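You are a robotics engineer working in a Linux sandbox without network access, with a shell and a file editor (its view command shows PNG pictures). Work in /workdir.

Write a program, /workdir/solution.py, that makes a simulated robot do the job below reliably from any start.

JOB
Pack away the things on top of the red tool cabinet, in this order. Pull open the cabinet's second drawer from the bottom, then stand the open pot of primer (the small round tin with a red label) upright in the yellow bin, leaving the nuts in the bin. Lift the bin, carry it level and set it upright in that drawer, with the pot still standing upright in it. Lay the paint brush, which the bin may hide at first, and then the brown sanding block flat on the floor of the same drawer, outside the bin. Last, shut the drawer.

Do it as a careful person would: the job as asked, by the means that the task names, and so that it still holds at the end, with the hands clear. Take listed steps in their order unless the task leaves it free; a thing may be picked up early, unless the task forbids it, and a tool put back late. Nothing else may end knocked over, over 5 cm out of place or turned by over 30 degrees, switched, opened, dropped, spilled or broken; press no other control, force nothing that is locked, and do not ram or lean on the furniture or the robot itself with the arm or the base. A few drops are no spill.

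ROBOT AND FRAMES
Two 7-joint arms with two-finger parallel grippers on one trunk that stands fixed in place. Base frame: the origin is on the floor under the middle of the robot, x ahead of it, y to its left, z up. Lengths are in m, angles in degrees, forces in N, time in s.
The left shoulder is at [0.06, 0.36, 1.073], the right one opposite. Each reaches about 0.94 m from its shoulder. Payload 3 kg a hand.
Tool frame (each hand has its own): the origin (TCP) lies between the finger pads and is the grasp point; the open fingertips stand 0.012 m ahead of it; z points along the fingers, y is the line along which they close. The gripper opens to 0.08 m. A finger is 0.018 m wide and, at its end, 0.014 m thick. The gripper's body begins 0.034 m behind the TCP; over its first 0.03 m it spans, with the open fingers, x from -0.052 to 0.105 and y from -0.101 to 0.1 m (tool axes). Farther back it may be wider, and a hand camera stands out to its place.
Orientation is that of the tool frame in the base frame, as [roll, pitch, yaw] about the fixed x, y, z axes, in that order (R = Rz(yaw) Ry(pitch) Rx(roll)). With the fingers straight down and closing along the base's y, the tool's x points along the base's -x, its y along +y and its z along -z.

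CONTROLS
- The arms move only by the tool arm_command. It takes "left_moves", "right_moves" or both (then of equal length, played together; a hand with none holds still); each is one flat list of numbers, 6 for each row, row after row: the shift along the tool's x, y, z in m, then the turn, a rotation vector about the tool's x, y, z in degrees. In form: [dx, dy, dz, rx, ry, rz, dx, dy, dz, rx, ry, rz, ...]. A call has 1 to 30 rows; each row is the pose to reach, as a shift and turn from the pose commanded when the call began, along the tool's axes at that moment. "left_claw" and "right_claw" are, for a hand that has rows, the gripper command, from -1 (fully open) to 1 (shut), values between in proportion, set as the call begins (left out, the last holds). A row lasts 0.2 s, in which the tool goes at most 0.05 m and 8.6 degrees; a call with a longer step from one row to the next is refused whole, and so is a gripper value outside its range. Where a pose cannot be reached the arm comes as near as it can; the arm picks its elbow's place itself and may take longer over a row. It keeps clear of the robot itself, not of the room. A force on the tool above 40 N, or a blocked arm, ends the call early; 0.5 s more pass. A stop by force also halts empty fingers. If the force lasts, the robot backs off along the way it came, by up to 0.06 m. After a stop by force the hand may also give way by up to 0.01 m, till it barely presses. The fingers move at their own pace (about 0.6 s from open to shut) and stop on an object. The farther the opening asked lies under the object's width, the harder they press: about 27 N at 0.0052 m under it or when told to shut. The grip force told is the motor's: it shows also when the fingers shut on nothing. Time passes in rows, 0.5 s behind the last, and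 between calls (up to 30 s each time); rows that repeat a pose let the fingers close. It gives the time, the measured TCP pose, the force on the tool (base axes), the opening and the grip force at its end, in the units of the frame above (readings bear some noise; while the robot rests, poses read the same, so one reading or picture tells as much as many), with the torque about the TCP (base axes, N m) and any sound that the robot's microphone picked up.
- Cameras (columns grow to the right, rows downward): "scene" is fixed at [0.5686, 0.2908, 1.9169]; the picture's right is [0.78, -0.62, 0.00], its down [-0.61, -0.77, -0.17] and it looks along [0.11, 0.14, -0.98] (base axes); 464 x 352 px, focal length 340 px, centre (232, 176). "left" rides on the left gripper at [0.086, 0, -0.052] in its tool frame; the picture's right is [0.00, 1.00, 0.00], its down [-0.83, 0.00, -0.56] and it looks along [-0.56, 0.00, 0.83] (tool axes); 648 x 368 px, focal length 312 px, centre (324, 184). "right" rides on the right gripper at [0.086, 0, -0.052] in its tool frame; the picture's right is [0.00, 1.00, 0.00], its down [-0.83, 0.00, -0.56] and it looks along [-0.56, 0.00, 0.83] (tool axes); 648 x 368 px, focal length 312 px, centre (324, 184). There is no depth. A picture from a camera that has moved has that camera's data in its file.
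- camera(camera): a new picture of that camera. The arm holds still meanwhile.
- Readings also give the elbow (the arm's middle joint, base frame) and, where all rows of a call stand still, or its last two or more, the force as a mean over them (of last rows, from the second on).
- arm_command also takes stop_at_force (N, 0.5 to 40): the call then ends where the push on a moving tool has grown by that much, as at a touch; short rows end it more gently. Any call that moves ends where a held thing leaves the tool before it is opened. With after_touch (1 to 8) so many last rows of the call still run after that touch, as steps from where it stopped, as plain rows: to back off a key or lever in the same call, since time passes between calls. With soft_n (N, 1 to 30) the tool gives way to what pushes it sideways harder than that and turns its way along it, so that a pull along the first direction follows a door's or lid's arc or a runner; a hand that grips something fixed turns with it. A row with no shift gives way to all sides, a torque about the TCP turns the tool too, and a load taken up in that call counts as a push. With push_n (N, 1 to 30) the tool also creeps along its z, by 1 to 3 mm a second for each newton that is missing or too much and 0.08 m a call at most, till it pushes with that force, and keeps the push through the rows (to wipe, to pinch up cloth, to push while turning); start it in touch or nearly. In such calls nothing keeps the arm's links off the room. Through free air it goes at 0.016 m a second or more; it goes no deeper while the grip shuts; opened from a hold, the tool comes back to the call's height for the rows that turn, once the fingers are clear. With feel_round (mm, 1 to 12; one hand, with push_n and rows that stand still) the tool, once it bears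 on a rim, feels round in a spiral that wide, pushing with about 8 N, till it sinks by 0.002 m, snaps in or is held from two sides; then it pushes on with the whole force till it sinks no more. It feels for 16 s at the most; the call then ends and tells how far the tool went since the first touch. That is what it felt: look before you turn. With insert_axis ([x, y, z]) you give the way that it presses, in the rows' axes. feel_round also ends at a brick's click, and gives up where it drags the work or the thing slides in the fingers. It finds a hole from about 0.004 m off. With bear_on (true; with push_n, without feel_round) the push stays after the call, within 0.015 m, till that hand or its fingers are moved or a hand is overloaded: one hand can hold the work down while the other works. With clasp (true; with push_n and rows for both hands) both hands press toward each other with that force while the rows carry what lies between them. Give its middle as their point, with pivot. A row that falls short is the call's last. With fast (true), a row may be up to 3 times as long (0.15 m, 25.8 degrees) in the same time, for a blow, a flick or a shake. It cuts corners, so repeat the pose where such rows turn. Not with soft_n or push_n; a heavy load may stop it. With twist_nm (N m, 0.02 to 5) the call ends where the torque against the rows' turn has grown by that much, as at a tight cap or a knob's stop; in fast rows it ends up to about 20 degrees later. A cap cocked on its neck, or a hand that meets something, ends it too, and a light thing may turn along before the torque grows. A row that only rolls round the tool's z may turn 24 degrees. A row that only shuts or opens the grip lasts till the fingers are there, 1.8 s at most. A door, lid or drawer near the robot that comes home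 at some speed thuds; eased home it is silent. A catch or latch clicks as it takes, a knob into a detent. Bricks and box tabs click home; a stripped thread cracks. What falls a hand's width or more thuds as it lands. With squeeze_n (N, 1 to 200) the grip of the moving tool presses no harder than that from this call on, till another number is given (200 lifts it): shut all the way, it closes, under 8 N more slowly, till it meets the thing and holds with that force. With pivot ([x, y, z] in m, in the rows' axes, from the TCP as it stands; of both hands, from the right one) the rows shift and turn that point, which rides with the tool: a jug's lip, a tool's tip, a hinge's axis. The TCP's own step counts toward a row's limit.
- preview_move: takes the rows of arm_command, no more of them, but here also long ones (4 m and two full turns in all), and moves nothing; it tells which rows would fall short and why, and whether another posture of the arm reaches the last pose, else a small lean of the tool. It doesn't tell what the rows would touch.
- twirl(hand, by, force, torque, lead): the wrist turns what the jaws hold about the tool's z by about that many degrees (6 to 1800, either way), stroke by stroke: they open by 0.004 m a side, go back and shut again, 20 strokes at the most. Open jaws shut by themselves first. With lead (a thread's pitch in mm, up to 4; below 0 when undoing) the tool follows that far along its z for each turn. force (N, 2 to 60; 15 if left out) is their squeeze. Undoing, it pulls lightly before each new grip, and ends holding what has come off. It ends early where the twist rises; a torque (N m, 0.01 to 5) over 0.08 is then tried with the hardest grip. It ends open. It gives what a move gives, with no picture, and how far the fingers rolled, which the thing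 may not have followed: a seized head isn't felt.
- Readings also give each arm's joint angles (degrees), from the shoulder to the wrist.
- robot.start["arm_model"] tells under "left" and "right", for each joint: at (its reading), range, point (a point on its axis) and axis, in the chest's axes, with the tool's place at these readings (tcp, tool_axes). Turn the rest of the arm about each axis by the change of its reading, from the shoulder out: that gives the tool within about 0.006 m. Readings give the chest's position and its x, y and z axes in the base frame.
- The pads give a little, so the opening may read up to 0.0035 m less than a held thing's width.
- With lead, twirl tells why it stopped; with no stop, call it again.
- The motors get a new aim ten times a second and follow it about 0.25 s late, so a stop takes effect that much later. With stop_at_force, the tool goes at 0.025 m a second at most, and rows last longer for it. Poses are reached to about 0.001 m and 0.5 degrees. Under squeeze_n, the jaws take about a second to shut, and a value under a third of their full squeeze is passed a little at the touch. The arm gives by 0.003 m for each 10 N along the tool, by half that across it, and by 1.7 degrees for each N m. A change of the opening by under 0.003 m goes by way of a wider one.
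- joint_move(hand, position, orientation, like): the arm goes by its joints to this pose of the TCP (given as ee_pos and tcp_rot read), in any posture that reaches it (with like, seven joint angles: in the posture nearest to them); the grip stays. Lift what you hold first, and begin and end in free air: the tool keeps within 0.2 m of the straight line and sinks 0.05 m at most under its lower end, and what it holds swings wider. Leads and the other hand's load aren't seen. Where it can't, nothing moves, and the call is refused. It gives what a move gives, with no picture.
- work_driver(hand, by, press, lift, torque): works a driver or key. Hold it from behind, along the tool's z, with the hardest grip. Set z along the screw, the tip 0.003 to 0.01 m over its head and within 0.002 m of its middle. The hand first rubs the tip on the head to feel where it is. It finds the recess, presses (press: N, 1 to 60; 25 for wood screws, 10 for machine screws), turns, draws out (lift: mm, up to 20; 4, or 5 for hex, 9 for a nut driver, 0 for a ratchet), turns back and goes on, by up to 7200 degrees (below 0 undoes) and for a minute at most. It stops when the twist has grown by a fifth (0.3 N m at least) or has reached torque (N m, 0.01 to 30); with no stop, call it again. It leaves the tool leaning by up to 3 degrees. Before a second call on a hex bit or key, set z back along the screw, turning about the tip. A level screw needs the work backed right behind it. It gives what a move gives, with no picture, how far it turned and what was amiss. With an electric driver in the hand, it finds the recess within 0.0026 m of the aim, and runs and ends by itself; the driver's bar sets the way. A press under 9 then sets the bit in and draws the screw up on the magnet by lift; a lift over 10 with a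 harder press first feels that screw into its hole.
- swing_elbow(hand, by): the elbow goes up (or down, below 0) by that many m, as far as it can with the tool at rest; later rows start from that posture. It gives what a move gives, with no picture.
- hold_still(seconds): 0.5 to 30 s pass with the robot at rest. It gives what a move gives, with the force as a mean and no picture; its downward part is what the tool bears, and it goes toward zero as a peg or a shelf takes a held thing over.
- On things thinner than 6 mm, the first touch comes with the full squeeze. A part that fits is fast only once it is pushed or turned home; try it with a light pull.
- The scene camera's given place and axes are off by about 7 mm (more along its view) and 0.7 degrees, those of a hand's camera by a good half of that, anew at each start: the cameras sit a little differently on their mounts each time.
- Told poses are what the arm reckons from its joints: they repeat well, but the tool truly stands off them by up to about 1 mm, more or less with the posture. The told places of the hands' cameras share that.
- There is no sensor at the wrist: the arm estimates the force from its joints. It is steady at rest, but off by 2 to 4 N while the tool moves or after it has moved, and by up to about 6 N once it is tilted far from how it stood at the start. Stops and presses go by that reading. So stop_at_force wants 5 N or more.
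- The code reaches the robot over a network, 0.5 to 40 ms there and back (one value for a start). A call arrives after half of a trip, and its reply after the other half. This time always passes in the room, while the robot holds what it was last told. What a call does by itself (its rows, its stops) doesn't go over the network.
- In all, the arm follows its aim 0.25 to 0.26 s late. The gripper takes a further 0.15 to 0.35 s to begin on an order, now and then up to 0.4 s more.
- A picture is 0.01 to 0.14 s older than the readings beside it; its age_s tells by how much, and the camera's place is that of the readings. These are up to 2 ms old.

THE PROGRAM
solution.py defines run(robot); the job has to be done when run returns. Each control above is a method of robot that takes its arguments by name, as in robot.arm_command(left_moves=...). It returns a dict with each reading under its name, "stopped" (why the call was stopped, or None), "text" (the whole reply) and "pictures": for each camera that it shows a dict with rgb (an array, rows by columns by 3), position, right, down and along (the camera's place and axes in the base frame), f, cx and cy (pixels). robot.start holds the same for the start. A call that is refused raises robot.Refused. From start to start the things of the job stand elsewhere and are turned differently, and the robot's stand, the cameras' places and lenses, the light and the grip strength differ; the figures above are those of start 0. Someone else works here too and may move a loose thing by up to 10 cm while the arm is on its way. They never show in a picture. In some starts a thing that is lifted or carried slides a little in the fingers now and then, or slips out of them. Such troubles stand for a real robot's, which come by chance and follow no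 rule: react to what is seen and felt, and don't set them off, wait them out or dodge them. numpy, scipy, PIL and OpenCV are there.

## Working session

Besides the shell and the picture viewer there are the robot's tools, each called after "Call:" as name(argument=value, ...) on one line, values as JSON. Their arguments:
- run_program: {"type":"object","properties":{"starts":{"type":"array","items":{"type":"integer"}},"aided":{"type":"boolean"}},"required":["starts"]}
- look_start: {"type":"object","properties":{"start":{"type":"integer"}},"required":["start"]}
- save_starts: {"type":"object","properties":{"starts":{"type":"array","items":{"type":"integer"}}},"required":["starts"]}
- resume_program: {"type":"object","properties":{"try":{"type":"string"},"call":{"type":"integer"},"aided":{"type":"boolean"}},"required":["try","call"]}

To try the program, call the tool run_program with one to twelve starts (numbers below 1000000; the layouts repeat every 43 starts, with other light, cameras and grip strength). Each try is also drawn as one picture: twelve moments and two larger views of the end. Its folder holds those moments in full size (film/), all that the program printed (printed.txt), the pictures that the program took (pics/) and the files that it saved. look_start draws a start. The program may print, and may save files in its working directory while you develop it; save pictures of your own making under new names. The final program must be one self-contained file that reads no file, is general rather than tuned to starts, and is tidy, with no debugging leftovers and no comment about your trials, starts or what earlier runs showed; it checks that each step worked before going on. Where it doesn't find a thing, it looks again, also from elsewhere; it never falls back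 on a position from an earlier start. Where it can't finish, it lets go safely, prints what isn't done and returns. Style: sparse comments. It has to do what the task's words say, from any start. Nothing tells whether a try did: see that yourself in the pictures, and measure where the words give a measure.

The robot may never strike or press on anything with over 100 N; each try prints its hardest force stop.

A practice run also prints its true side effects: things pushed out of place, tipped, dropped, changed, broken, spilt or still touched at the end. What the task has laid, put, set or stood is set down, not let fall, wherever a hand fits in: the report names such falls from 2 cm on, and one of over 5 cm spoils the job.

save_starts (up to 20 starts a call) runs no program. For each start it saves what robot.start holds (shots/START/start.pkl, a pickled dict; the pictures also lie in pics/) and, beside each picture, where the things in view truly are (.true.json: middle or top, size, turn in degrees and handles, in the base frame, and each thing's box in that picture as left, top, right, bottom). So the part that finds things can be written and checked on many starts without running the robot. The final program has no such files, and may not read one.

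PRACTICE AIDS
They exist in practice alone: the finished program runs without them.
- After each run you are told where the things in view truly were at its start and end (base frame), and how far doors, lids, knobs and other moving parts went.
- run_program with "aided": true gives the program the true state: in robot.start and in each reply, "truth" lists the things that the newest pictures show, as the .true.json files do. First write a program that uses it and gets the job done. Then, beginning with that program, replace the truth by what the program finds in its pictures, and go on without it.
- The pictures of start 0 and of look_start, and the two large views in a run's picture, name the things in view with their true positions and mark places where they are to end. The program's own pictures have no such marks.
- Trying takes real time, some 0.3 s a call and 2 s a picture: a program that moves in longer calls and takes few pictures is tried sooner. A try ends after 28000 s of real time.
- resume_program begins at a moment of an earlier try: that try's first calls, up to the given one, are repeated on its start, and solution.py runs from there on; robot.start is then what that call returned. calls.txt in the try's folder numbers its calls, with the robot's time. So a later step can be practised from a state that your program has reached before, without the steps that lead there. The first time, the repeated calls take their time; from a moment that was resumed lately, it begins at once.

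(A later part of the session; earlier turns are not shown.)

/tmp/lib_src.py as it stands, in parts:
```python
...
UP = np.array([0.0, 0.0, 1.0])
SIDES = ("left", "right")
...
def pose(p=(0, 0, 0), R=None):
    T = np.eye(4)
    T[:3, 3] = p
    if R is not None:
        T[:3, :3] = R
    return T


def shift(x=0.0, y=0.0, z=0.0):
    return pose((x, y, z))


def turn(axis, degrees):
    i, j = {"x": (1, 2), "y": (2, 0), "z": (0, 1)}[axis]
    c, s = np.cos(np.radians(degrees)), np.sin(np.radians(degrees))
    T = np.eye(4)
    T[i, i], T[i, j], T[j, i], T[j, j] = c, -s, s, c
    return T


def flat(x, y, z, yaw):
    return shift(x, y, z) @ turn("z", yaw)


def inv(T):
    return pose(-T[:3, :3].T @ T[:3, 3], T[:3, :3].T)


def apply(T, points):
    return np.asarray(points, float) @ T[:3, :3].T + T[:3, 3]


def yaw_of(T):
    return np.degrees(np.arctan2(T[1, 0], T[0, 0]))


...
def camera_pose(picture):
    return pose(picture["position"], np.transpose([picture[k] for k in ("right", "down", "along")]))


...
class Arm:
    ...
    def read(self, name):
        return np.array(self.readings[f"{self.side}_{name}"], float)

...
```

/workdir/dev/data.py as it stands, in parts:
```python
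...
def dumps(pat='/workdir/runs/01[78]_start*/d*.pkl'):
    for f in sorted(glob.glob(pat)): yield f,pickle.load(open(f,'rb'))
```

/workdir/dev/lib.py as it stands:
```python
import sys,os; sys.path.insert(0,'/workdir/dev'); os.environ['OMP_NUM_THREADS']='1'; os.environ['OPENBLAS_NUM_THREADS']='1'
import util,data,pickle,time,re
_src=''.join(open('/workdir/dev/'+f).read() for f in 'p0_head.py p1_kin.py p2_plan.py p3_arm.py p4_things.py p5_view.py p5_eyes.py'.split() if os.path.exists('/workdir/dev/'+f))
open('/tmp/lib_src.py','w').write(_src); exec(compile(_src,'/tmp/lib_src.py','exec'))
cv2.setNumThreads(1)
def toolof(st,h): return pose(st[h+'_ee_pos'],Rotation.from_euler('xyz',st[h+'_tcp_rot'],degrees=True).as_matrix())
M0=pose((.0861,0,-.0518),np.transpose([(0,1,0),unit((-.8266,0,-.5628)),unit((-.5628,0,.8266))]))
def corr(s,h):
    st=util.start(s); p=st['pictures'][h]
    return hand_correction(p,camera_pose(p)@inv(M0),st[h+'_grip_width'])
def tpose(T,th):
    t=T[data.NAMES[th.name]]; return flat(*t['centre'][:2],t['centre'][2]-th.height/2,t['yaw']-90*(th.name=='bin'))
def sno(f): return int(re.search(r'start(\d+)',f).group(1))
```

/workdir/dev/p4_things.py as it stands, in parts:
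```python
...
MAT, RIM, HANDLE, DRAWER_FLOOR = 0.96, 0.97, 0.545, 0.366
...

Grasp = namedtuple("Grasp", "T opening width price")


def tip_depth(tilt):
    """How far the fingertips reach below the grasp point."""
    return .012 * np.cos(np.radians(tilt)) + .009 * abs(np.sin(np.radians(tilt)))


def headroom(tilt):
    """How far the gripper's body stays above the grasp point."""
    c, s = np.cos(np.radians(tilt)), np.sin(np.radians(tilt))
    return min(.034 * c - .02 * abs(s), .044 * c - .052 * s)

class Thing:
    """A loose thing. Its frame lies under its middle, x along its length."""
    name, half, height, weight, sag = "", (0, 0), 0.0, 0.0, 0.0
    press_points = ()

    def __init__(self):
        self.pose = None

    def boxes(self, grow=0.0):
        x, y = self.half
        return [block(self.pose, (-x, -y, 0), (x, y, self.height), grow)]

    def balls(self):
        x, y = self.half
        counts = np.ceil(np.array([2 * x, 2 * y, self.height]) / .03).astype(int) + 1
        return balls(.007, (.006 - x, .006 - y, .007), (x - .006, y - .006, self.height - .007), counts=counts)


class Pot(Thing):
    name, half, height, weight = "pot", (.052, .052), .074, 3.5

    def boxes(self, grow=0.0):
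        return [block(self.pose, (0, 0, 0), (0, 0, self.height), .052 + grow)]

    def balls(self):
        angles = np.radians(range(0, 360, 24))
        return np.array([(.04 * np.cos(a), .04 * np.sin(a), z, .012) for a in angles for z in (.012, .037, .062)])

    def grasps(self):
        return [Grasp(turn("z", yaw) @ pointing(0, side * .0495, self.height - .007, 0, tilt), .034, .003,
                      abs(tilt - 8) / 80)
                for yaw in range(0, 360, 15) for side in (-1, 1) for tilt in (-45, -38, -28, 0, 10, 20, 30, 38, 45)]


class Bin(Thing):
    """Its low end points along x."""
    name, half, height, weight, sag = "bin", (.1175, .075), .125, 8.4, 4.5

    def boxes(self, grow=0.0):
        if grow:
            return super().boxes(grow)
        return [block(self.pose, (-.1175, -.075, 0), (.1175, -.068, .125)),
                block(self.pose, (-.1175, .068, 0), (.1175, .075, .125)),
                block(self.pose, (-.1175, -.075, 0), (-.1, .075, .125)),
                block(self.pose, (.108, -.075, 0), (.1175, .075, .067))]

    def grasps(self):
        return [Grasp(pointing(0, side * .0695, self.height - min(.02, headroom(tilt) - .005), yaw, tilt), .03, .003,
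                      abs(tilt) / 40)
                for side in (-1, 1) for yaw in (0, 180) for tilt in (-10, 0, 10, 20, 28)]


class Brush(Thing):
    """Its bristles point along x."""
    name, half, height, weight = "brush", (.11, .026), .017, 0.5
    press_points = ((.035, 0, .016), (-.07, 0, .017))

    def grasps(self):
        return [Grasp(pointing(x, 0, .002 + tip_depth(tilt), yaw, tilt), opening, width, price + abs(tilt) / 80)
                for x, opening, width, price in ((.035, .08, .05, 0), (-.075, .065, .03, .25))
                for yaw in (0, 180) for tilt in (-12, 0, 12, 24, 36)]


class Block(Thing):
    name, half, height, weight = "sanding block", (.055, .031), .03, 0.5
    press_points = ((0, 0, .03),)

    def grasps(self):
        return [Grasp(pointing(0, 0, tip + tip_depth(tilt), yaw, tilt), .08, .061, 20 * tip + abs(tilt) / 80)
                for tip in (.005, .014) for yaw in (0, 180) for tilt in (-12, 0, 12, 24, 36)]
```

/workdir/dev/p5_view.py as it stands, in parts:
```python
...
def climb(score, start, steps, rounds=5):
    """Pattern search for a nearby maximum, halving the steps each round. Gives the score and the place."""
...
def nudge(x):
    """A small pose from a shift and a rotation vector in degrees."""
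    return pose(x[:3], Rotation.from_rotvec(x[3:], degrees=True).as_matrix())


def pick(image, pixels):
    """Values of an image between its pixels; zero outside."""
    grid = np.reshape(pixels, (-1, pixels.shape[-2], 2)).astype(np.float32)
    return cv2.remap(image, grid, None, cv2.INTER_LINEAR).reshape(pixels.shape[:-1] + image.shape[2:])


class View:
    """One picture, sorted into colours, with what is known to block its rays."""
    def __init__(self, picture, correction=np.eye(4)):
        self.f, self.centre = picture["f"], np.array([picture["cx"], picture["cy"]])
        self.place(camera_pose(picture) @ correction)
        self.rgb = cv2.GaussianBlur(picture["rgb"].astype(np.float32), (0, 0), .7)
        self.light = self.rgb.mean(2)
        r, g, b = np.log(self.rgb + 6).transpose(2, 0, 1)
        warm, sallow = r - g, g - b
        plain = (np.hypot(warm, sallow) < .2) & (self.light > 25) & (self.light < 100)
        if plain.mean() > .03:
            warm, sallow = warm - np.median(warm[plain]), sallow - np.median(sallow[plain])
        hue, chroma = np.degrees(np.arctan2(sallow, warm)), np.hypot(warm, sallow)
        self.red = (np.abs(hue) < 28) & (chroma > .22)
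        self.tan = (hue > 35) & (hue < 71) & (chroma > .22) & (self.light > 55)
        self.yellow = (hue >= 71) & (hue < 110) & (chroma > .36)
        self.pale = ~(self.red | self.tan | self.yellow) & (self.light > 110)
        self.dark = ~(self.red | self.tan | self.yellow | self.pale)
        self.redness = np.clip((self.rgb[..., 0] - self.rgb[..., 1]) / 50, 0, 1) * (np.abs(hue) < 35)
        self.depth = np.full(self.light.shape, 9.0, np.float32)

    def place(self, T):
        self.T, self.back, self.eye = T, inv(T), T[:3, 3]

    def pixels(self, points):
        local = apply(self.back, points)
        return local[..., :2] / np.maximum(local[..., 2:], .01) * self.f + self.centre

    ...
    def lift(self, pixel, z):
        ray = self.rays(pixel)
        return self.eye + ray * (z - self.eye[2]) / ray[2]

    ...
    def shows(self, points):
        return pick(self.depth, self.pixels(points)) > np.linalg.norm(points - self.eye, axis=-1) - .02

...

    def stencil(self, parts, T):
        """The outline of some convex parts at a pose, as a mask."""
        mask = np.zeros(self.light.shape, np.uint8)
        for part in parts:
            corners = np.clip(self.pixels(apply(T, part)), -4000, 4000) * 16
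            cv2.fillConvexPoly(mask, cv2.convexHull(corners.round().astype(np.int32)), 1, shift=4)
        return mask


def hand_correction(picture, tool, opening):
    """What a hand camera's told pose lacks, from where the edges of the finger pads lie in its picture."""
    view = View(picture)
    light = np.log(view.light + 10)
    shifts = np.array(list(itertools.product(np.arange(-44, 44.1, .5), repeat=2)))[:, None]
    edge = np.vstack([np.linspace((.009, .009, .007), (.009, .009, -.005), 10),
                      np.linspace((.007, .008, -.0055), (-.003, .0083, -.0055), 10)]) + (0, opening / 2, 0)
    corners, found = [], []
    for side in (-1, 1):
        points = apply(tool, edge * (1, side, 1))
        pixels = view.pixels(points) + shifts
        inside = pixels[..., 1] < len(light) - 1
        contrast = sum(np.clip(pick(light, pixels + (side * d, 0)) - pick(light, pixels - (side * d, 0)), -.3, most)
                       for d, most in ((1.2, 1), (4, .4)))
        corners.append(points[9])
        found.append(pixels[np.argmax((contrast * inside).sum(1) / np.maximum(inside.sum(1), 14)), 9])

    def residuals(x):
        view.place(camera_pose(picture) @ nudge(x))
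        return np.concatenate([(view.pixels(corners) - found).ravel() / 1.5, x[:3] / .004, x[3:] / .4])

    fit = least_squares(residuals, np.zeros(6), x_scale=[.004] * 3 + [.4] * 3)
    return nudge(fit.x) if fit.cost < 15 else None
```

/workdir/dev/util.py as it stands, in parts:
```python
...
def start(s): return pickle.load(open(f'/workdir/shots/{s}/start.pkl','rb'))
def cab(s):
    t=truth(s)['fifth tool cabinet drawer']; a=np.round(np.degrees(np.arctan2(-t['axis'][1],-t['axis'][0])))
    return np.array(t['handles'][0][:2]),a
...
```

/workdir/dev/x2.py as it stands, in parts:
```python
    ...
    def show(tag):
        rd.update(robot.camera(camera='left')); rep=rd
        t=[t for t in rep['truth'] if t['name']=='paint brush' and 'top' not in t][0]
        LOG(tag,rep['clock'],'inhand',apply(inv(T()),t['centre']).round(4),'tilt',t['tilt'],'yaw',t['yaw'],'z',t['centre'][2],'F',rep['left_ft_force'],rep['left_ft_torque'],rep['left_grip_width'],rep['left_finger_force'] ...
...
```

View /tmp/m.png

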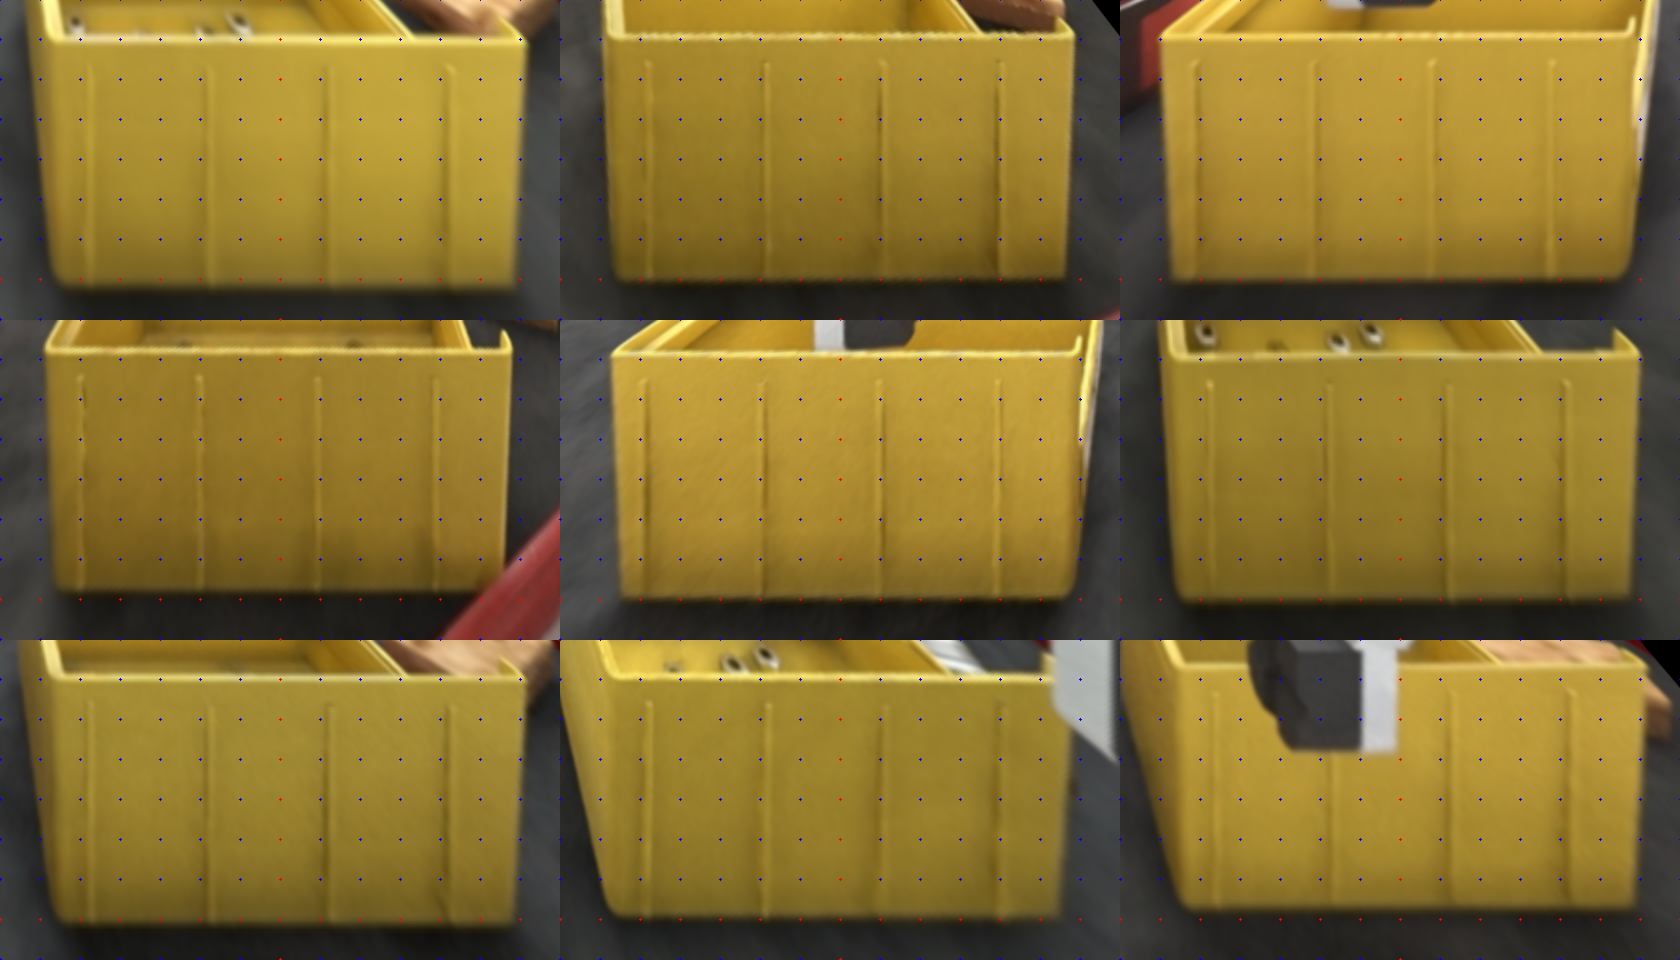

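```bash
cd /workdir/dev; python3 - <<'E'
s=open('p5_view.py').read()
old=s[s.index("        self.red = (np.abs(hue)"):s.index("        self.redness")]
new='''        self.colours = np.select([(np.abs(hue) < 28) & (chroma > .22),
                                  (hue > 35) & (hue < 71) & (chroma > .22) & (self.light > 55),
                                  (hue >= 71) & (hue < 110) & (chroma > .36),
                                  self.light > 110], [RED, TAN, YELLOW, PALE], DARK)
'''
s=s.replace(old,new)
s=s.replace("        self.redness = np.clip((self.rgb[..., 0] - self.rgb[..., 1]) / 50, 0, 1) * (np.abs(hue) < 35)\n","        self.redness = np.clip((self.rgb[..., 0] - self.rgb[..., 1] - 8) / 50, 0, 1) * (np.abs(hue) < 35)\n")
open('p5_view.py','w').write(s)
s=open('p4_things.py').read()
s=s.replace('''Grasp = namedtuple("Grasp", "T opening width price")
''','''Grasp = namedtuple("Grasp", "T opening width price")
RED, TAN, YELLOW, PALE, DARK = range(5)


def corners(*spans):
    return np.array(list(itertools.product(*spans)), float)


def ring(radius, z, count=24):
    angles = np.linspace(0, 2 * np.pi, count, endpoint=False)
    return np.column_stack([radius * np.cos(angles), radius * np.sin(angles), np.full(count, z)])
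''')
s=s.replace('''    """A loose thing. Its frame lies under its middle, x along its length."""
    name, half, height, weight, sag = "", (0, 0), 0.0, 0.0, 0.0
    press_points = ()

    def __init__(self):
        self.pose = None
''','''    """A loose thing. Its frame lies under its middle, x along its length.

    Each of its `looks` has convex parts, and how much each colour inside their outline speaks for it."""
    name, half, height, weight, sag = "", (0, 0), 0.0, 0.0, 0.0
    press_points, looks, period = (), (), 360

    def __init__(self):
        self.pose, self.error = None, np.inf
''')
s=s.replace('''    name, half, height, weight = "pot", (.052, .052), .074, 3.5
''','''    name, half, height, weight, period = "pot", (.052, .052), .074, 3.5, 0
    looks = (([ring(.046, .074)], (1, 0, -.6, .6, -.3)),
             ([np.vstack([ring(.051, 0), ring(.051, .074)])], (.6, 0, 0, 0, 0)))
''')
s=s.replace('''        angles = np.radians(range(0, 360, 24))
        return np.array([(.04 * np.cos(a), .04 * np.sin(a), z, .012) for a in angles for z in (.012, .037, .062)])
''','''        return np.insert(np.vstack([ring(.04, z, 15) for z in (.012, .037, .062)]), 3, .012, 1)
''')
s=s.replace('''(.1175, .075), .125, 8.4, 4.5
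''','''(.1175, .075), .125, 8.4, 4.5
    looks = (([corners(x, y, (0, z)) * (.1115, .068, 1) + corners(x, y, (0, 0)) * corners((1, 1), (1, 1), (0, z))[:, 2:] * .044
               for x, y, z in (((-1, 1), (-1, 1), .065), ((-1, 1), (-1, -.96), .125), ((-1, 1), (.96, 1), .125),
                               ((-1, -.94), (-1, 1), .125))], (0, 0, 1, -.5, -1)),)
''')
s=s.replace('''    press_points = ((.035, 0, .016), (-.07, 0, .017))
''','''    press_points = ((.035, 0, .016), (-.07, 0, .017))
    looks = (([np.vstack([corners([x], (-y, y), (.005, .012)) for x, y in part]) for part in (
        ((-.11, .005), (-.102, .013), (-.086, .0155), (-.04, .0095)), ((-.04, .0095), (-.025, .011)),
        ((-.025, .011), (-.008, .0215), (.015, .0245)))], (1, 0, 0, 0, -1)),
             ([corners((.017, .053), (-.025, .025), (.002, .015))], (-1, 0, 0, .7, -.1)))
''')
s=s.replace('''    name, half, height, weight = "sanding block", (.055, .031), .03, 0.5
''','''    name, half, height, weight, period = "sanding block", (.055, .031), .03, 0.5, 180
    looks = (([corners((-.054, .054), (-.03, .03), (.002, .029))], (0, 1, 0, -.3, -1)),)
''')
open('p4_things.py','w').write(s)
E
cat > p5_eyes.py <<'E'


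# ---------------------------------------------------------------- finding things

Area = namedtuple("Area", "T half")
Sighting = namedtuple("Sighting", "pose fit shown score")


def rim_marks(count=20):
    """Points along the inner edge of the cabinet's rim, and the outward direction at each."""
    t = np.linspace(-.92, .92, count)
    points = [(.2595 + s * .2175, .328 * k, RIM) for s in (-1, 1) for k in t]
    points += [(.2595 + .2175 * k, s * .328, RIM) for s in (-1, 1) for k in t]
    return np.array(points), np.repeat([(-1, 0, 0), (1, 0, 0), (0, -1, 0), (0, 1, 0)], count, 0)


def rim_match(view, C, width, marks=rim_marks()):
    """How well the picture shows a red rim round the mat of a cabinet at C."""
    points, outward = marks
    facing = ((apply(inv(C), view.eye) - points) * outward).sum(1) < 0
    points = points - np.outer(facing, UP * (RIM - MAT))
    outer, inner = pick(view.redness, view.pixels(apply(C, [points + s * width * outward for s in (1, -1)])))
    return np.mean(outer - inner)


def guess_cabinet(view):
    """The cabinet's pose, by sliding the rim over a map of the picture at the rim's height."""
    cell, (points, outward) = .006, rim_marks(30)
    points = points - (.26, 0, RIM)
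    grid = corners(np.arange(-.2, 1.7, cell), np.arange(-1.3, 1.3, cell), [RIM]).reshape(-1, round(2.6 / cell + .49), 3)
    red = cv2.dilate(pick(view.redness, view.pixels(grid)), np.ones((2, 2)))
    dark = pick(np.float32(view.colours == DARK), view.pixels(grid))
    found = []
    for yaw in np.arange(-90, 91, 1.5):
        score = 0
        for image, width, weight in ((red, .007, 1), (red, -.014, -1), (dark, -.02, .3)):
            kernel = np.zeros((151, 151), np.float32)
            cells = (apply(turn("z", yaw), points + width * outward)[:, :2] / cell).round().astype(int) + 75
            kernel[tuple(cells.T)] = weight / len(cells)
            score = score + cv2.filter2D(image, -1, kernel, borderType=cv2.BORDER_CONSTANT)
        best = np.unravel_index(score.argmax(), score.shape)
        found.append((score[best], *grid[best][:2], yaw))
    _, x, y, yaw = max(found)
    if (x, y) @ turn("z", yaw)[:2, 0] < 0:
        yaw += 180
    return flat(x, y, 0, yaw) @ shift(x=-.26)


def fit_cabinet(view, C, reach=.03):
    """The match of the rim and the cabinet's pose, from a pose that is off by up to `reach`."""
    def at(x):
        return C @ flat(.26 + x[0], x[1], 0, x[2]) @ shift(x=-.26)

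    offsets = np.arange(-reach, reach + .001, .006)
    x = max(corners(offsets, offsets, (-2, -1, 0, 1, 2)), key=lambda x: rim_match(view, at(x), .007))
    for width in (.007, .002):
        match, x = climb(lambda x: rim_match(view, at(x), width), x, (.003, .003, .4), 4)
    return match, at(x)


def scene_correction(picture, C):
    """The turn and shift of the scene camera that make its picture agree with the cabinet's known pose."""
    view, told = View(picture), camera_pose(picture)

    def match(x, width):
        view.place(told @ nudge([0, 0, *x]))
        return rim_match(view, C, width)

    tilts = np.arange(-2.4, 2.5, .3)
    x = max(corners((-.015, 0, .015), tilts, tilts, (-1, 0, 1)), key=lambda x: match(x, .007))
    for width in (.007, .003):
        x = climb(lambda x: match(x, width), x, (.008, .15, .15, .4), 4)[1]
    return nudge([0, 0, *x])


def drawer_out(view, C):
    """How far the drawer stands out, by its bright handle, red front and dark inside; None if they don't show."""
    outs = np.arange(0, .39, .001)
    marks = corners(-outs, np.linspace(-.27, .27, 28), [0]).reshape(len(outs), -1, 3)
    handle, front, behind, inside = (apply(C, marks + p) for p in (
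        (.012, 0, .557), (.037, 0, .561), (.1, 0, .5), (.04, 0, .561)))
    shown = view.shows(handle) & view.shows(front)
    pale = np.float32(view.colours == PALE)
    match = pick(pale, view.pixels(handle)) * pick(np.float32(view.colours == RED), view.pixels(front))
    match = match * (2 - pick(pale, view.pixels(apply(C, marks + (.032, 0, .561))))
                     + pick(pale, view.pixels(apply(C, marks + (.022, 0, .557))))) / 3
    match = np.convolve((match * shown).sum(1) / np.maximum(shown.sum(1), 8), np.hanning(7) / 3, "same")
    return outs[match.argmax()] if match.max() > .45 else None


def polish_pot(view, T, window):
    """Moves a pot so that its bright rim lies on the one in the picture."""
    blue = np.log(view.rgb[..., 2] + 15)
    width = max(.003, 1.8 * np.linalg.norm(T[:3, 3] - view.eye) / view.f)
    offsets = np.arange(-.02, .0201, .001)
    offsets = corners(offsets, offsets, [0])
    rim, outer, inner = (view.pixels(ring(.0505 + d, Pot.height, 60) + T[:3, 3] + offsets[:, None])
                         for d in (0, width, -width))
    ridge = sum(weight * np.clip(pick(blue, rim) - pick(blue, other), -.15, .3) for weight, other in ((1, outer), (.6, inner)))
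    known = pick(np.float32(window), outer) > .99
    return shift(*offsets[np.argmax((ridge * known).sum(1))]) @ T


def sight(view, thing, area, guess=None):
    """The best match of a thing standing in an area, or None."""
    window = view.window(area, thing.height)
    colours = view.colours
    if isinstance(thing, Pot):
        colours = np.where((colours == PALE) & ~view.window(area, .002), TAN, colours)
    layers = [(parts, np.float32(weights)[colours] * window) for parts, weights in thing.looks]
    parts, evidence = layers[0]
    level = area.T[2, 3]

    def at(x):
        return flat(x[0], x[1], level, x[2])

    def score(x):
        T = at(x)
        if (np.abs(apply(inv(area.T), T[:3, 3])[:2]) > np.add(area.half, .015 - thing.half[1])).any():
            return -np.inf
        return sum(view.total(image, parts, T) for parts, image in layers)

    middle = np.vstack(parts).mean(0)
    starts = [] if guess is None else [(*guess[:2, 3], yaw_of(guess))]
    _, _, stats, centres = cv2.connectedComponentsWithStats(cv2.morphologyEx(
        np.uint8(evidence > .5), cv2.MORPH_OPEN, np.ones((2, 2))))
    for i in np.argsort(-stats[1:, 4])[:3] + 1:
        p = view.lift(centres[i], level + middle[2])
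        if stats[i, 4] * (np.linalg.norm(p - view.eye) / view.f) ** 2 > .1 * np.prod(thing.half):
            turned = [(*(p - apply(turn("z", yaw), middle))[:2], yaw) for yaw in range(0, thing.period or 1, 15)]
            starts += sorted(turned, key=score)[-4:]
    if not starts:
        return None
    steps = (.016, .016, 8 if thing.period else 0)
    best, x = max((climb(score, x, steps, 3) for x in starts), key=lambda c: c[0])
    best, x = climb(score, x, np.divide(steps, 6), 3)
    if best <= 0:
        return None
    T = polish_pot(view, at(x), window) if isinstance(thing, Pot) else at(x)
    inside = view.stencil(parts, T)
    halo = int(.012 * view.f / np.linalg.norm(T[:3, 3] - view.eye))
    near = cv2.dilate(view.stencil([p for ps, _ in layers for p in ps], T), np.ones((2 * halo + 1,) * 2))
    stray = (evidence * (near - cv2.dilate(view.stencil([p for ps, _ in layers for p in ps], T), np.ones((3, 3))))).clip(0).sum()
    good, bad = (evidence * inside).clip(0).sum(), -(evidence * inside).clip(None, 0).sum()
    return Sighting(T, good / (good + bad + stray + 1), good / view.area_of(parts, T), best)
E
python3 - <<'E'
s=open('/workdir/dev/p5_view.py').read()
old=s[s.index("    def stencil(self"):s.index("def hand_correction")]
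new='''    def outlines(self, parts, T):
        return [cv2.convexHull(np.int32(np.clip(self.pixels(apply(T, part)), -3000, 3000) * 16)) for part in parts]

    def stencil(self, parts, T, scale=1):
        """The outline of some convex parts at a pose, as a mask. With a scale it has room round the picture."""
        mask = np.zeros(self.light.shape, np.uint8)
        for outline in self.outlines(parts, T):
            cv2.fillConvexPoly(mask, outline // scale + np.int32(self.centre * 16 * (1 - 1 / scale)), 1, shift=4)
        return mask

    def total(self, image, parts, T):
        return cv2.sumElems(cv2.copyTo(image, self.stencil(parts, T)))[0]

    def area_of(self, parts, T):
        return max(1, 9 * int(self.stencil(parts, T, 3).sum()))


'''
open('/workdir/dev/p5_view.py','w').write(s.replace(old,new))
E
cat > g1.py <<'E'
from lib import *
from multiprocessing import Pool
def one(s):
    st=util.start(s); o,a=util.cab(s); Ct=flat(*o,0,a); t=time.process_time()
    v=View(st['pictures']['scene']); G=guess_cabinet(v); m,C=fit_cabinet(v,G,.012); t=time.process_time()-t
    D=inv(Ct)@C; K=scene_correction(st['pictures']['scene'],Ct)
    return s,m,D[:2,3]*1000,yaw_of(D),t,K,rim_match(View(st['pictures']['scene'],K),Ct,.003)
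if __name__=='__main__':
    R=Pool(2).map(one,range(60)); pickle.dump({r[0]:r[5] for r in R},open('/tmp/scorr.pkl','wb'))
    for r in R: print(r[0],'%.2f'%r[1],r[2].round(),'%.1f t%.1f'%r[3:5],'K %.0f'%(r[5][2,3]*1000),Rotation.from_matrix(r[5][:3,:3]).as_rotvec(degrees=True).round(1),'%.2f'%r[6],end=' | ' if r[0]%2==0 else '\n')
E
python3 g1.py
```

```text
0 0.28 [7. 1.] 0.2 t2.2 K 11 [-0.1 -0.1  0.2] 0.79 | 1 0.47 [15.  5.] 0.2 t2.2 K -5 [-0.8  0.1  0.2] 0.70
2 0.25 [-0.  1.] 0.0 t2.2 K 21 [-0.2 -0.3  0.1] 0.59 | 3 0.27 [ 0. -2.] -1.1 t2.5 K 12 [-0.  -0.2 -0.8] 0.51
4 0.18 [-2.  1.] 0.4 t2.3 K 17 [ 0.1  0.3 -0. ] 0.42 | 5 0.21 [22.  2.] -0.6 t2.2 K 13 [-0.5 -0.  -0.5] 0.54
6 0.47 [15.  7.] 0.3 t2.2 K -4 [-0.7  0.1  0.2] 0.68 | 7 0.32 [ 9. 25.] 0.2 t2.2 K 19 [-0.1  1.1 -0.1] 0.74
8 0.19 [-4. -3.] 0.3 t2.2 K 19 [ 0.1 -0.5  0.4] 0.43 | 9 0.40 [ -1. -14.] -0.2 t2.3 K 5 [ 0.4 -0.6 -0.2] 0.57
10 0.31 [-5.  1.] -0.0 t2.2 K 5 [ 0.2 -0.1 -0.2] 0.44 | 11 0.15 [10. -4.] 0.7 t2.3 K 3 [-0.5  0.2 -0.1] 0.29
12 0.23 [23. 16.] 0.5 t2.2 K 8 [-1.   0.5  0.6] 0.59 | 13 0.29 [12.  9.] 0.2 t2.2 K 2 [-0.7 -0.2  0.2] 0.76
14 0.32 [17.  2.] 0.5 t2.2 K 10 [-0.4 -0.3  0.7] 0.77 | 15 0.31 [-5.  5.] -0.2 t2.2 K 4 [ 0.3  0.1 -0.3] 0.43
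16 0.32 [-12.  -8.] 0.2 t2.3 K 15 [0.7 0.  0.3] 0.50 | 17 0.32 [ 7. 15.] -0.1 t2.2 K 5 [-0.8  0.7 -0.2] 0.69
18 0.19 [19. 11.] -0.1 t2.2 K 19 [-0.2  0.4 -0.1] 0.50 | 19 0.43 [-5.  8.] -0.3 t2.2 K 10 [ 0.3  0.4 -0.3] 0.68
20 0.13 [ 8. -8.] -0.5 t2.2 K 15 [-0.1 -0.3 -0.5] 0.30 | 21 0.20 [-4. -1.] -0.7 t2.2 K 18 [ 0.1 -0.5 -0.4] 0.47
22 0.18 [20. -8.] 0.3 t2.2 K 20 [-0.4 -0.1 -0. ] 0.41 | 23 0.17 [-3.  7.] 0.5 t2.2 K 16 [0.3 0.4 0.2] 0.33
24 0.29 [-1. 24.] -0.1 t2.2 K 13 [ 0.2  1.1 -0.2] 0.57 | 25 0.23 [-5.  6.] -0.8 t2.2 K -4 [ 0.3  0.1 -0.7] 0.34
26 0.42 [11. -7.] 0.1 t2.2 K -5 [-0.7 -0.  -0.1] 0.63 | 27 0.32 [ 4. -8.] 0.7 t2.1 K 23 [-0.4  0.   0.8] 0.77
28 0.31 [-0. -6.] -0.1 t2.1 K 14 [-0.1 -0.4  0. ] 0.69 | 29 0.26 [ 7. -2.] -0.6 t2.1 K 19 [ 0.  -0.3 -0.5] 0.72
30 0.40 [-3.  6.] 0.2 t2.2 K 9 [0.  0.4 0.2] 0.72 | 31 0.17 [15. 19.] 0.2 t2.2 K 14 [-0.2  0.8  0.2] 0.55
32 0.26 [20. 20.] -0.5 t2.2 K 12 [-0.8  0.4 -0.4] 0.77 | 33 0.18 [ 1. 18.] 0.0 t2.2 K 25 [-0.2  0.6  0.2] 0.38
34 0.27 [ 0. 21.] -1.0 t2.2 K 7 [ 0.4  0.6 -0.8] 0.40 | 35 0.27 [0. 2.] 0.3 t2.3 K 13 [ 0.1  0.1 -0.1] 0.49
36 0.27 [13.  9.] 0.5 t2.2 K 6 [-0.8  0.3  0.5] 0.67 | 37 0.15 [0. 9.] 0.3 t2.2 K 27 [-0.2 -0.1  0.5] 0.30
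38 0.24 [-3.  7.] 0.1 t2.3 K 12 [ 0.3  0.3 -0.1] 0.40 | 39 0.29 [13.  4.] 0.3 t2.2 K 20 [-0.9  0.1  0.2] 0.68
40 0.32 [-14.  -8.] -0.4 t2.2 K 10 [ 0.6 -0.6 -0.2] 0.46 | 41 0.15 [ 5. 14.] 0.9 t2.2 K 14 [-0.3  0.7  0. ] 0.33
42 0.17 [ 17. -10.] 1.2 t2.2 K 13 [-0.7 -0.4 -0.2] 0.56 | 43 0.28 [ 7. 20.] -0.3 t2.2 K 6 [-0.9  0.2 -0.3] 0.75
44 0.41 [-6.  3.] 0.1 t2.2 K 10 [0.3 0.2 0.1] 0.70 | 45 0.38 [ 1. -8.] -0.1 t2.3 K 3 [-0.3 -0.2 -0.4] 0.64
46 0.55 [-4.  0.] 0.0 t2.3 K -5 [ 0.1 -0.   0.1] 0.78 | 47 0.25 [16.  1.] 0.3 t2.2 K 22 [-0.3 -0.2  0.4] 0.63
48 0.34 [-1. -5.] 0.4 t2.2 K 11 [-0.  -0.2  0.7] 0.61 | 49 0.32 [-1. 14.] 0.2 t2.2 K 8 [-0.3  0.8  0.1] 0.65
50 0.53 [-19.  -2.] 0.5 t2.2 K 9 [0.7 0.3 0.4] 0.70 | 51 0.23 [17. 27.] -0.1 t2.2 K 12 [-0.7  0.6  0.1] 0.61
52 0.38 [-9.  1.] -0.4 t2.2 K 5 [ 0.4  0.2 -0.4] 0.53 | 53 0.21 [23.  9.] 0.8 t2.4 K 21 [-0.7  0.1  0.6] 0.50
54 0.29 [1. 5.] -0.1 t2.2 K 22 [ 0.1  0.5 -0.1] 0.60 | 55 0.16 [4. 3.] -0.4 t2.3 K 11 [-0.2 -0.  -0.2] 0.30
56 0.18 [  5. -25.] -0.6 t2.2 K 25 [ 0.  -0.8 -0.5] 0.44 | 57 0.30 [ 5. -4.] 0.4 t2.2 K 10 [-0.4 -0.2  0.6] 0.65
58 0.32 [ 18. -11.] 0.2 t2.3 K 1 [-0.7 -0.3  0.1] 0.57 | 59 0.29 [-12.   4.] -0.6 t2.3 K 3 [ 0.6 -0.2 -0.7] 0.43
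```

```bash
cd /workdir/dev; cat > g2.py <<'E'
from lib import *
CC=pickle.load(open('/tmp/corr.pkl','rb'))
V=[]
for s in range(60):
    st=util.start(s); o,a=util.cab(s)
    for h in SIDES: V.append((View(st['pictures'][h],CC[s,h]),flat(*o,0,a)))
for f,d in data.dumps():
    if 'overview' in f or 'hover' in f: V.append((View(d['pic'],CC[sno(f),d['cam']]),d['cab']))
pts,out=rim_marks(40); res={}
for v,C in V:
    for k in range(4):
        P,o=pts[k*40:k*40+40],out[k*40]; facing=((apply(inv(C),v.eye)-P[0])*o).sum()<0
        P=P-UP*.01*facing; ds=np.arange(-.012,.0121,.0005)
        val=np.array([(pick(v.redness,v.pixels(apply(C,P+(d+.0012)*o)))-pick(v.redness,v.pixels(apply(C,P+(d-.0012)*o)))) for d in ds])
        dist=np.linalg.norm(apply(C,P)-v.eye,axis=1); val=(val*(dist<.5)).sum(1)
        if val.max()>3: res.setdefault((k,facing),[]).append(ds[val.argmax()])
for k in sorted(res): print(k,len(res[k]),'%.1f +- %.1f'%(np.median(res[k])*1000,np.std(res[k])*1000))
E
python3 g2.py
```

```text
(0, np.False_) 113 2.0 +- 1.9
(0, np.True_) 20 0.0 +- 1.7
(1, np.True_) 14 6.0 +- 2.3
(2, np.True_) 54 2.5 +- 2.6
(3, np.False_) 12 3.0 +- 1.5
(3, np.True_) 53 2.0 +- 1.6
```

```bash
cd /workdir/dev; python3 - <<'E'
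s=open('p5_eyes.py').read()
s=s.replace("[(.2595 + s * .2175, .328 * k, RIM)","[(.261 + s * .2205, .3305 * k, RIM)").replace("[(.2595 + .2175 * k, s * .328, RIM)","[(.261 + .2205 * k, s * .3305, RIM)").replace("np.outer(facing, UP * (RIM - MAT))","np.outer(facing, .007 * UP)").replace("view.pixels(apply(C, [points + s * width * outward for s in (1, -1)])))\n","view.pixels(apply(C, [points + s * width * outward for s in (1, -1)])))\n")
s=s.replace("rim_match(view, at(x), .007))","rim_match(view, at(x), .005))").replace("for width in (.007, .002)","for width in (.005, .002)").replace("match(x, .007))","match(x, .005))").replace("for width in (.007, .003)","for width in (.005, .003)").replace("(red, .007, 1)","(red, .005, 1)")
open('p5_eyes.py','w').write(s)
E
python3 g1.py | awk '{print}' | head -8
cat > g3.py <<'E'
from lib import *
from multiprocessing import Pool
CC=pickle.load(open('/tmp/corr.pkl','rb')); SC=pickle.load(open('/tmp/scorr.pkl','rb'))
print('K',np.mean([k[2,3] for k in SC.values()]),np.std([k[2,3] for k in SC.values()]))
for f,d in data.dumps():
    if 'overview' in f:
        v=View(d['pic'],CC[sno(f),d['cam']]); m,C=fit_cabinet(v,d['cab']@flat(.02,-.015,0,1)); D=inv(d['cab'])@C; print(f[-35:],'%.2f'%m,(D[:2,3]*1000).round(1),'%.2f'%yaw_of(D))
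E
python3 g3.py
```

```text
0 0.60 [ 1. -3.] 0.2 t2.8 K 0 [-0.1 -0.1  0.2] 0.79 | 1 0.39 [14.  9.] -0.0 t2.6 K -17 [-0.8  0.1  0.2] 0.71
2 0.32 [ 2. -4.] 0.1 t2.8 K 8 [-0.2 -0.3  0.1] 0.59 | 3 0.35 [ 0. -1.] -0.8 t2.8 K 0 [-0.  -0.2 -0.8] 0.50
4 0.30 [-2.  6.] -0.0 t2.9 K 5 [ 0.1  0.3 -0.2] 0.43 | 5 0.37 [13.  6.] -0.6 t2.8 K -3 [-0.5 -0.  -0.7] 0.56
6 0.38 [12. 11.] -0.2 t2.9 K -19 [-0.6  0.1  0.2] 0.69 | 7 0.37 [11. 22.] 0.1 t2.6 K 7 [-0.1  1.1 -0.1] 0.71
8 0.27 [-3. -8.] 0.2 t2.4 K 7 [ 0.1 -0.5  0.5] 0.43 | 9 0.29 [ -1. -15.] -0.1 t2.5 K -7 [ 0.4 -0.6 -0.2] 0.57
10 0.23 [-9.  3.] -0.4 t2.5 K -10 [ 0.3 -0.1 -0.1] 0.46 | 11 0.21 [9. 2.] -0.1 t2.6 K -10 [-0.5  0.2  0. ] 0.30
12 0.40 [16. 11.] 0.6 t2.6 K -3 [-0.9  0.5  0.5] 0.57 | 13 0.56 [13.  5.] 0.0 t2.6 K -10 [-0.6 -0.2  0. ] 0.71
14 0.57 [10.  4.] 0.5 t2.5 K -6 [-0.4 -0.3  0.5] 0.77 | 15 0.23 [-7. 12.] -1.0 t2.6 K -9 [ 0.3 -0.  -0.2] 0.44
K -0.0020333333333333336 0.008016580041112017
8_start0/d012_left_overview_pot.pkl 0.31 [8.9 1.1] -0.20
_start14/d012_left_overview_pot.pkl 0.26 [ 5.2 -2.9] 0.25
_start2/d009_right_overview_pot.pkl 0.57 [ 1.4 -3. ] 0.35
start23/d011_right_overview_pot.pkl 0.48 [4.4 4.1] -0.45
start27/d012_right_overview_pot.pkl 0.24 [4.7 0.7] 0.30
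_start8/d011_right_overview_pot.pkl 0.23 [4.7 0.5] 0.25
```

```bash
cd /workdir/dev; cat > g4.py <<'E'
from lib import *
CC=pickle.load(open('/tmp/corr.pkl','rb')); ims=[]
for f,d in data.dumps():
    if 'overview' in f:
        v=View(d['pic'],CC[sno(f),d['cam']]); im=cv2.resize(d['pic']['rgb'][:,:,::-1],None,fx=1.45,fy=1.45,interpolation=cv2.INTER_CUBIC)
        P,o=rim_marks(); fa=((apply(inv(d['cab']),v.eye)-P)*o).sum(1)<0
        for u in v.pixels(apply(d['cab'],P-np.outer(fa,.007*UP))): cv2.circle(im,tuple(np.int32(((u+.5)*1.45-.5)*16)),14,(0,255,0),-1,cv2.LINE_AA,4)
        ims.append(im); print(apply(inv(d['cab']),v.eye).round(2),(inv(d['cab'])@v.T)[:3,2].round(2),d['cab'][:2,3])
cv2.imwrite('/tmp/m.png',np.vstack([np.hstack(ims[i:i+2]) for i in range(0,6,2)]))
E
python3 g4.py
```

```text
[0.22 0.   1.41] [-0.01  0.   -1.  ] [0.571 0.288]
[0.22 0.   1.41] [-0.01  0.   -1.  ] [0.571 0.147]
[-0.01  0.    1.35] [ 0.5   0.   -0.86] [ 0.558 -0.3  ]
[ 0.22 -0.01  1.42] [ 0. -0. -1.] [ 0.558 -0.25 ]
[0.22 0.01 1.4 ] [-0. -0. -1.] [ 0.558 -0.25 ]
[ 0.22 -0.    1.41] [-0.01 -0.   -1.  ] [ 0.508 -0.1  ]
```

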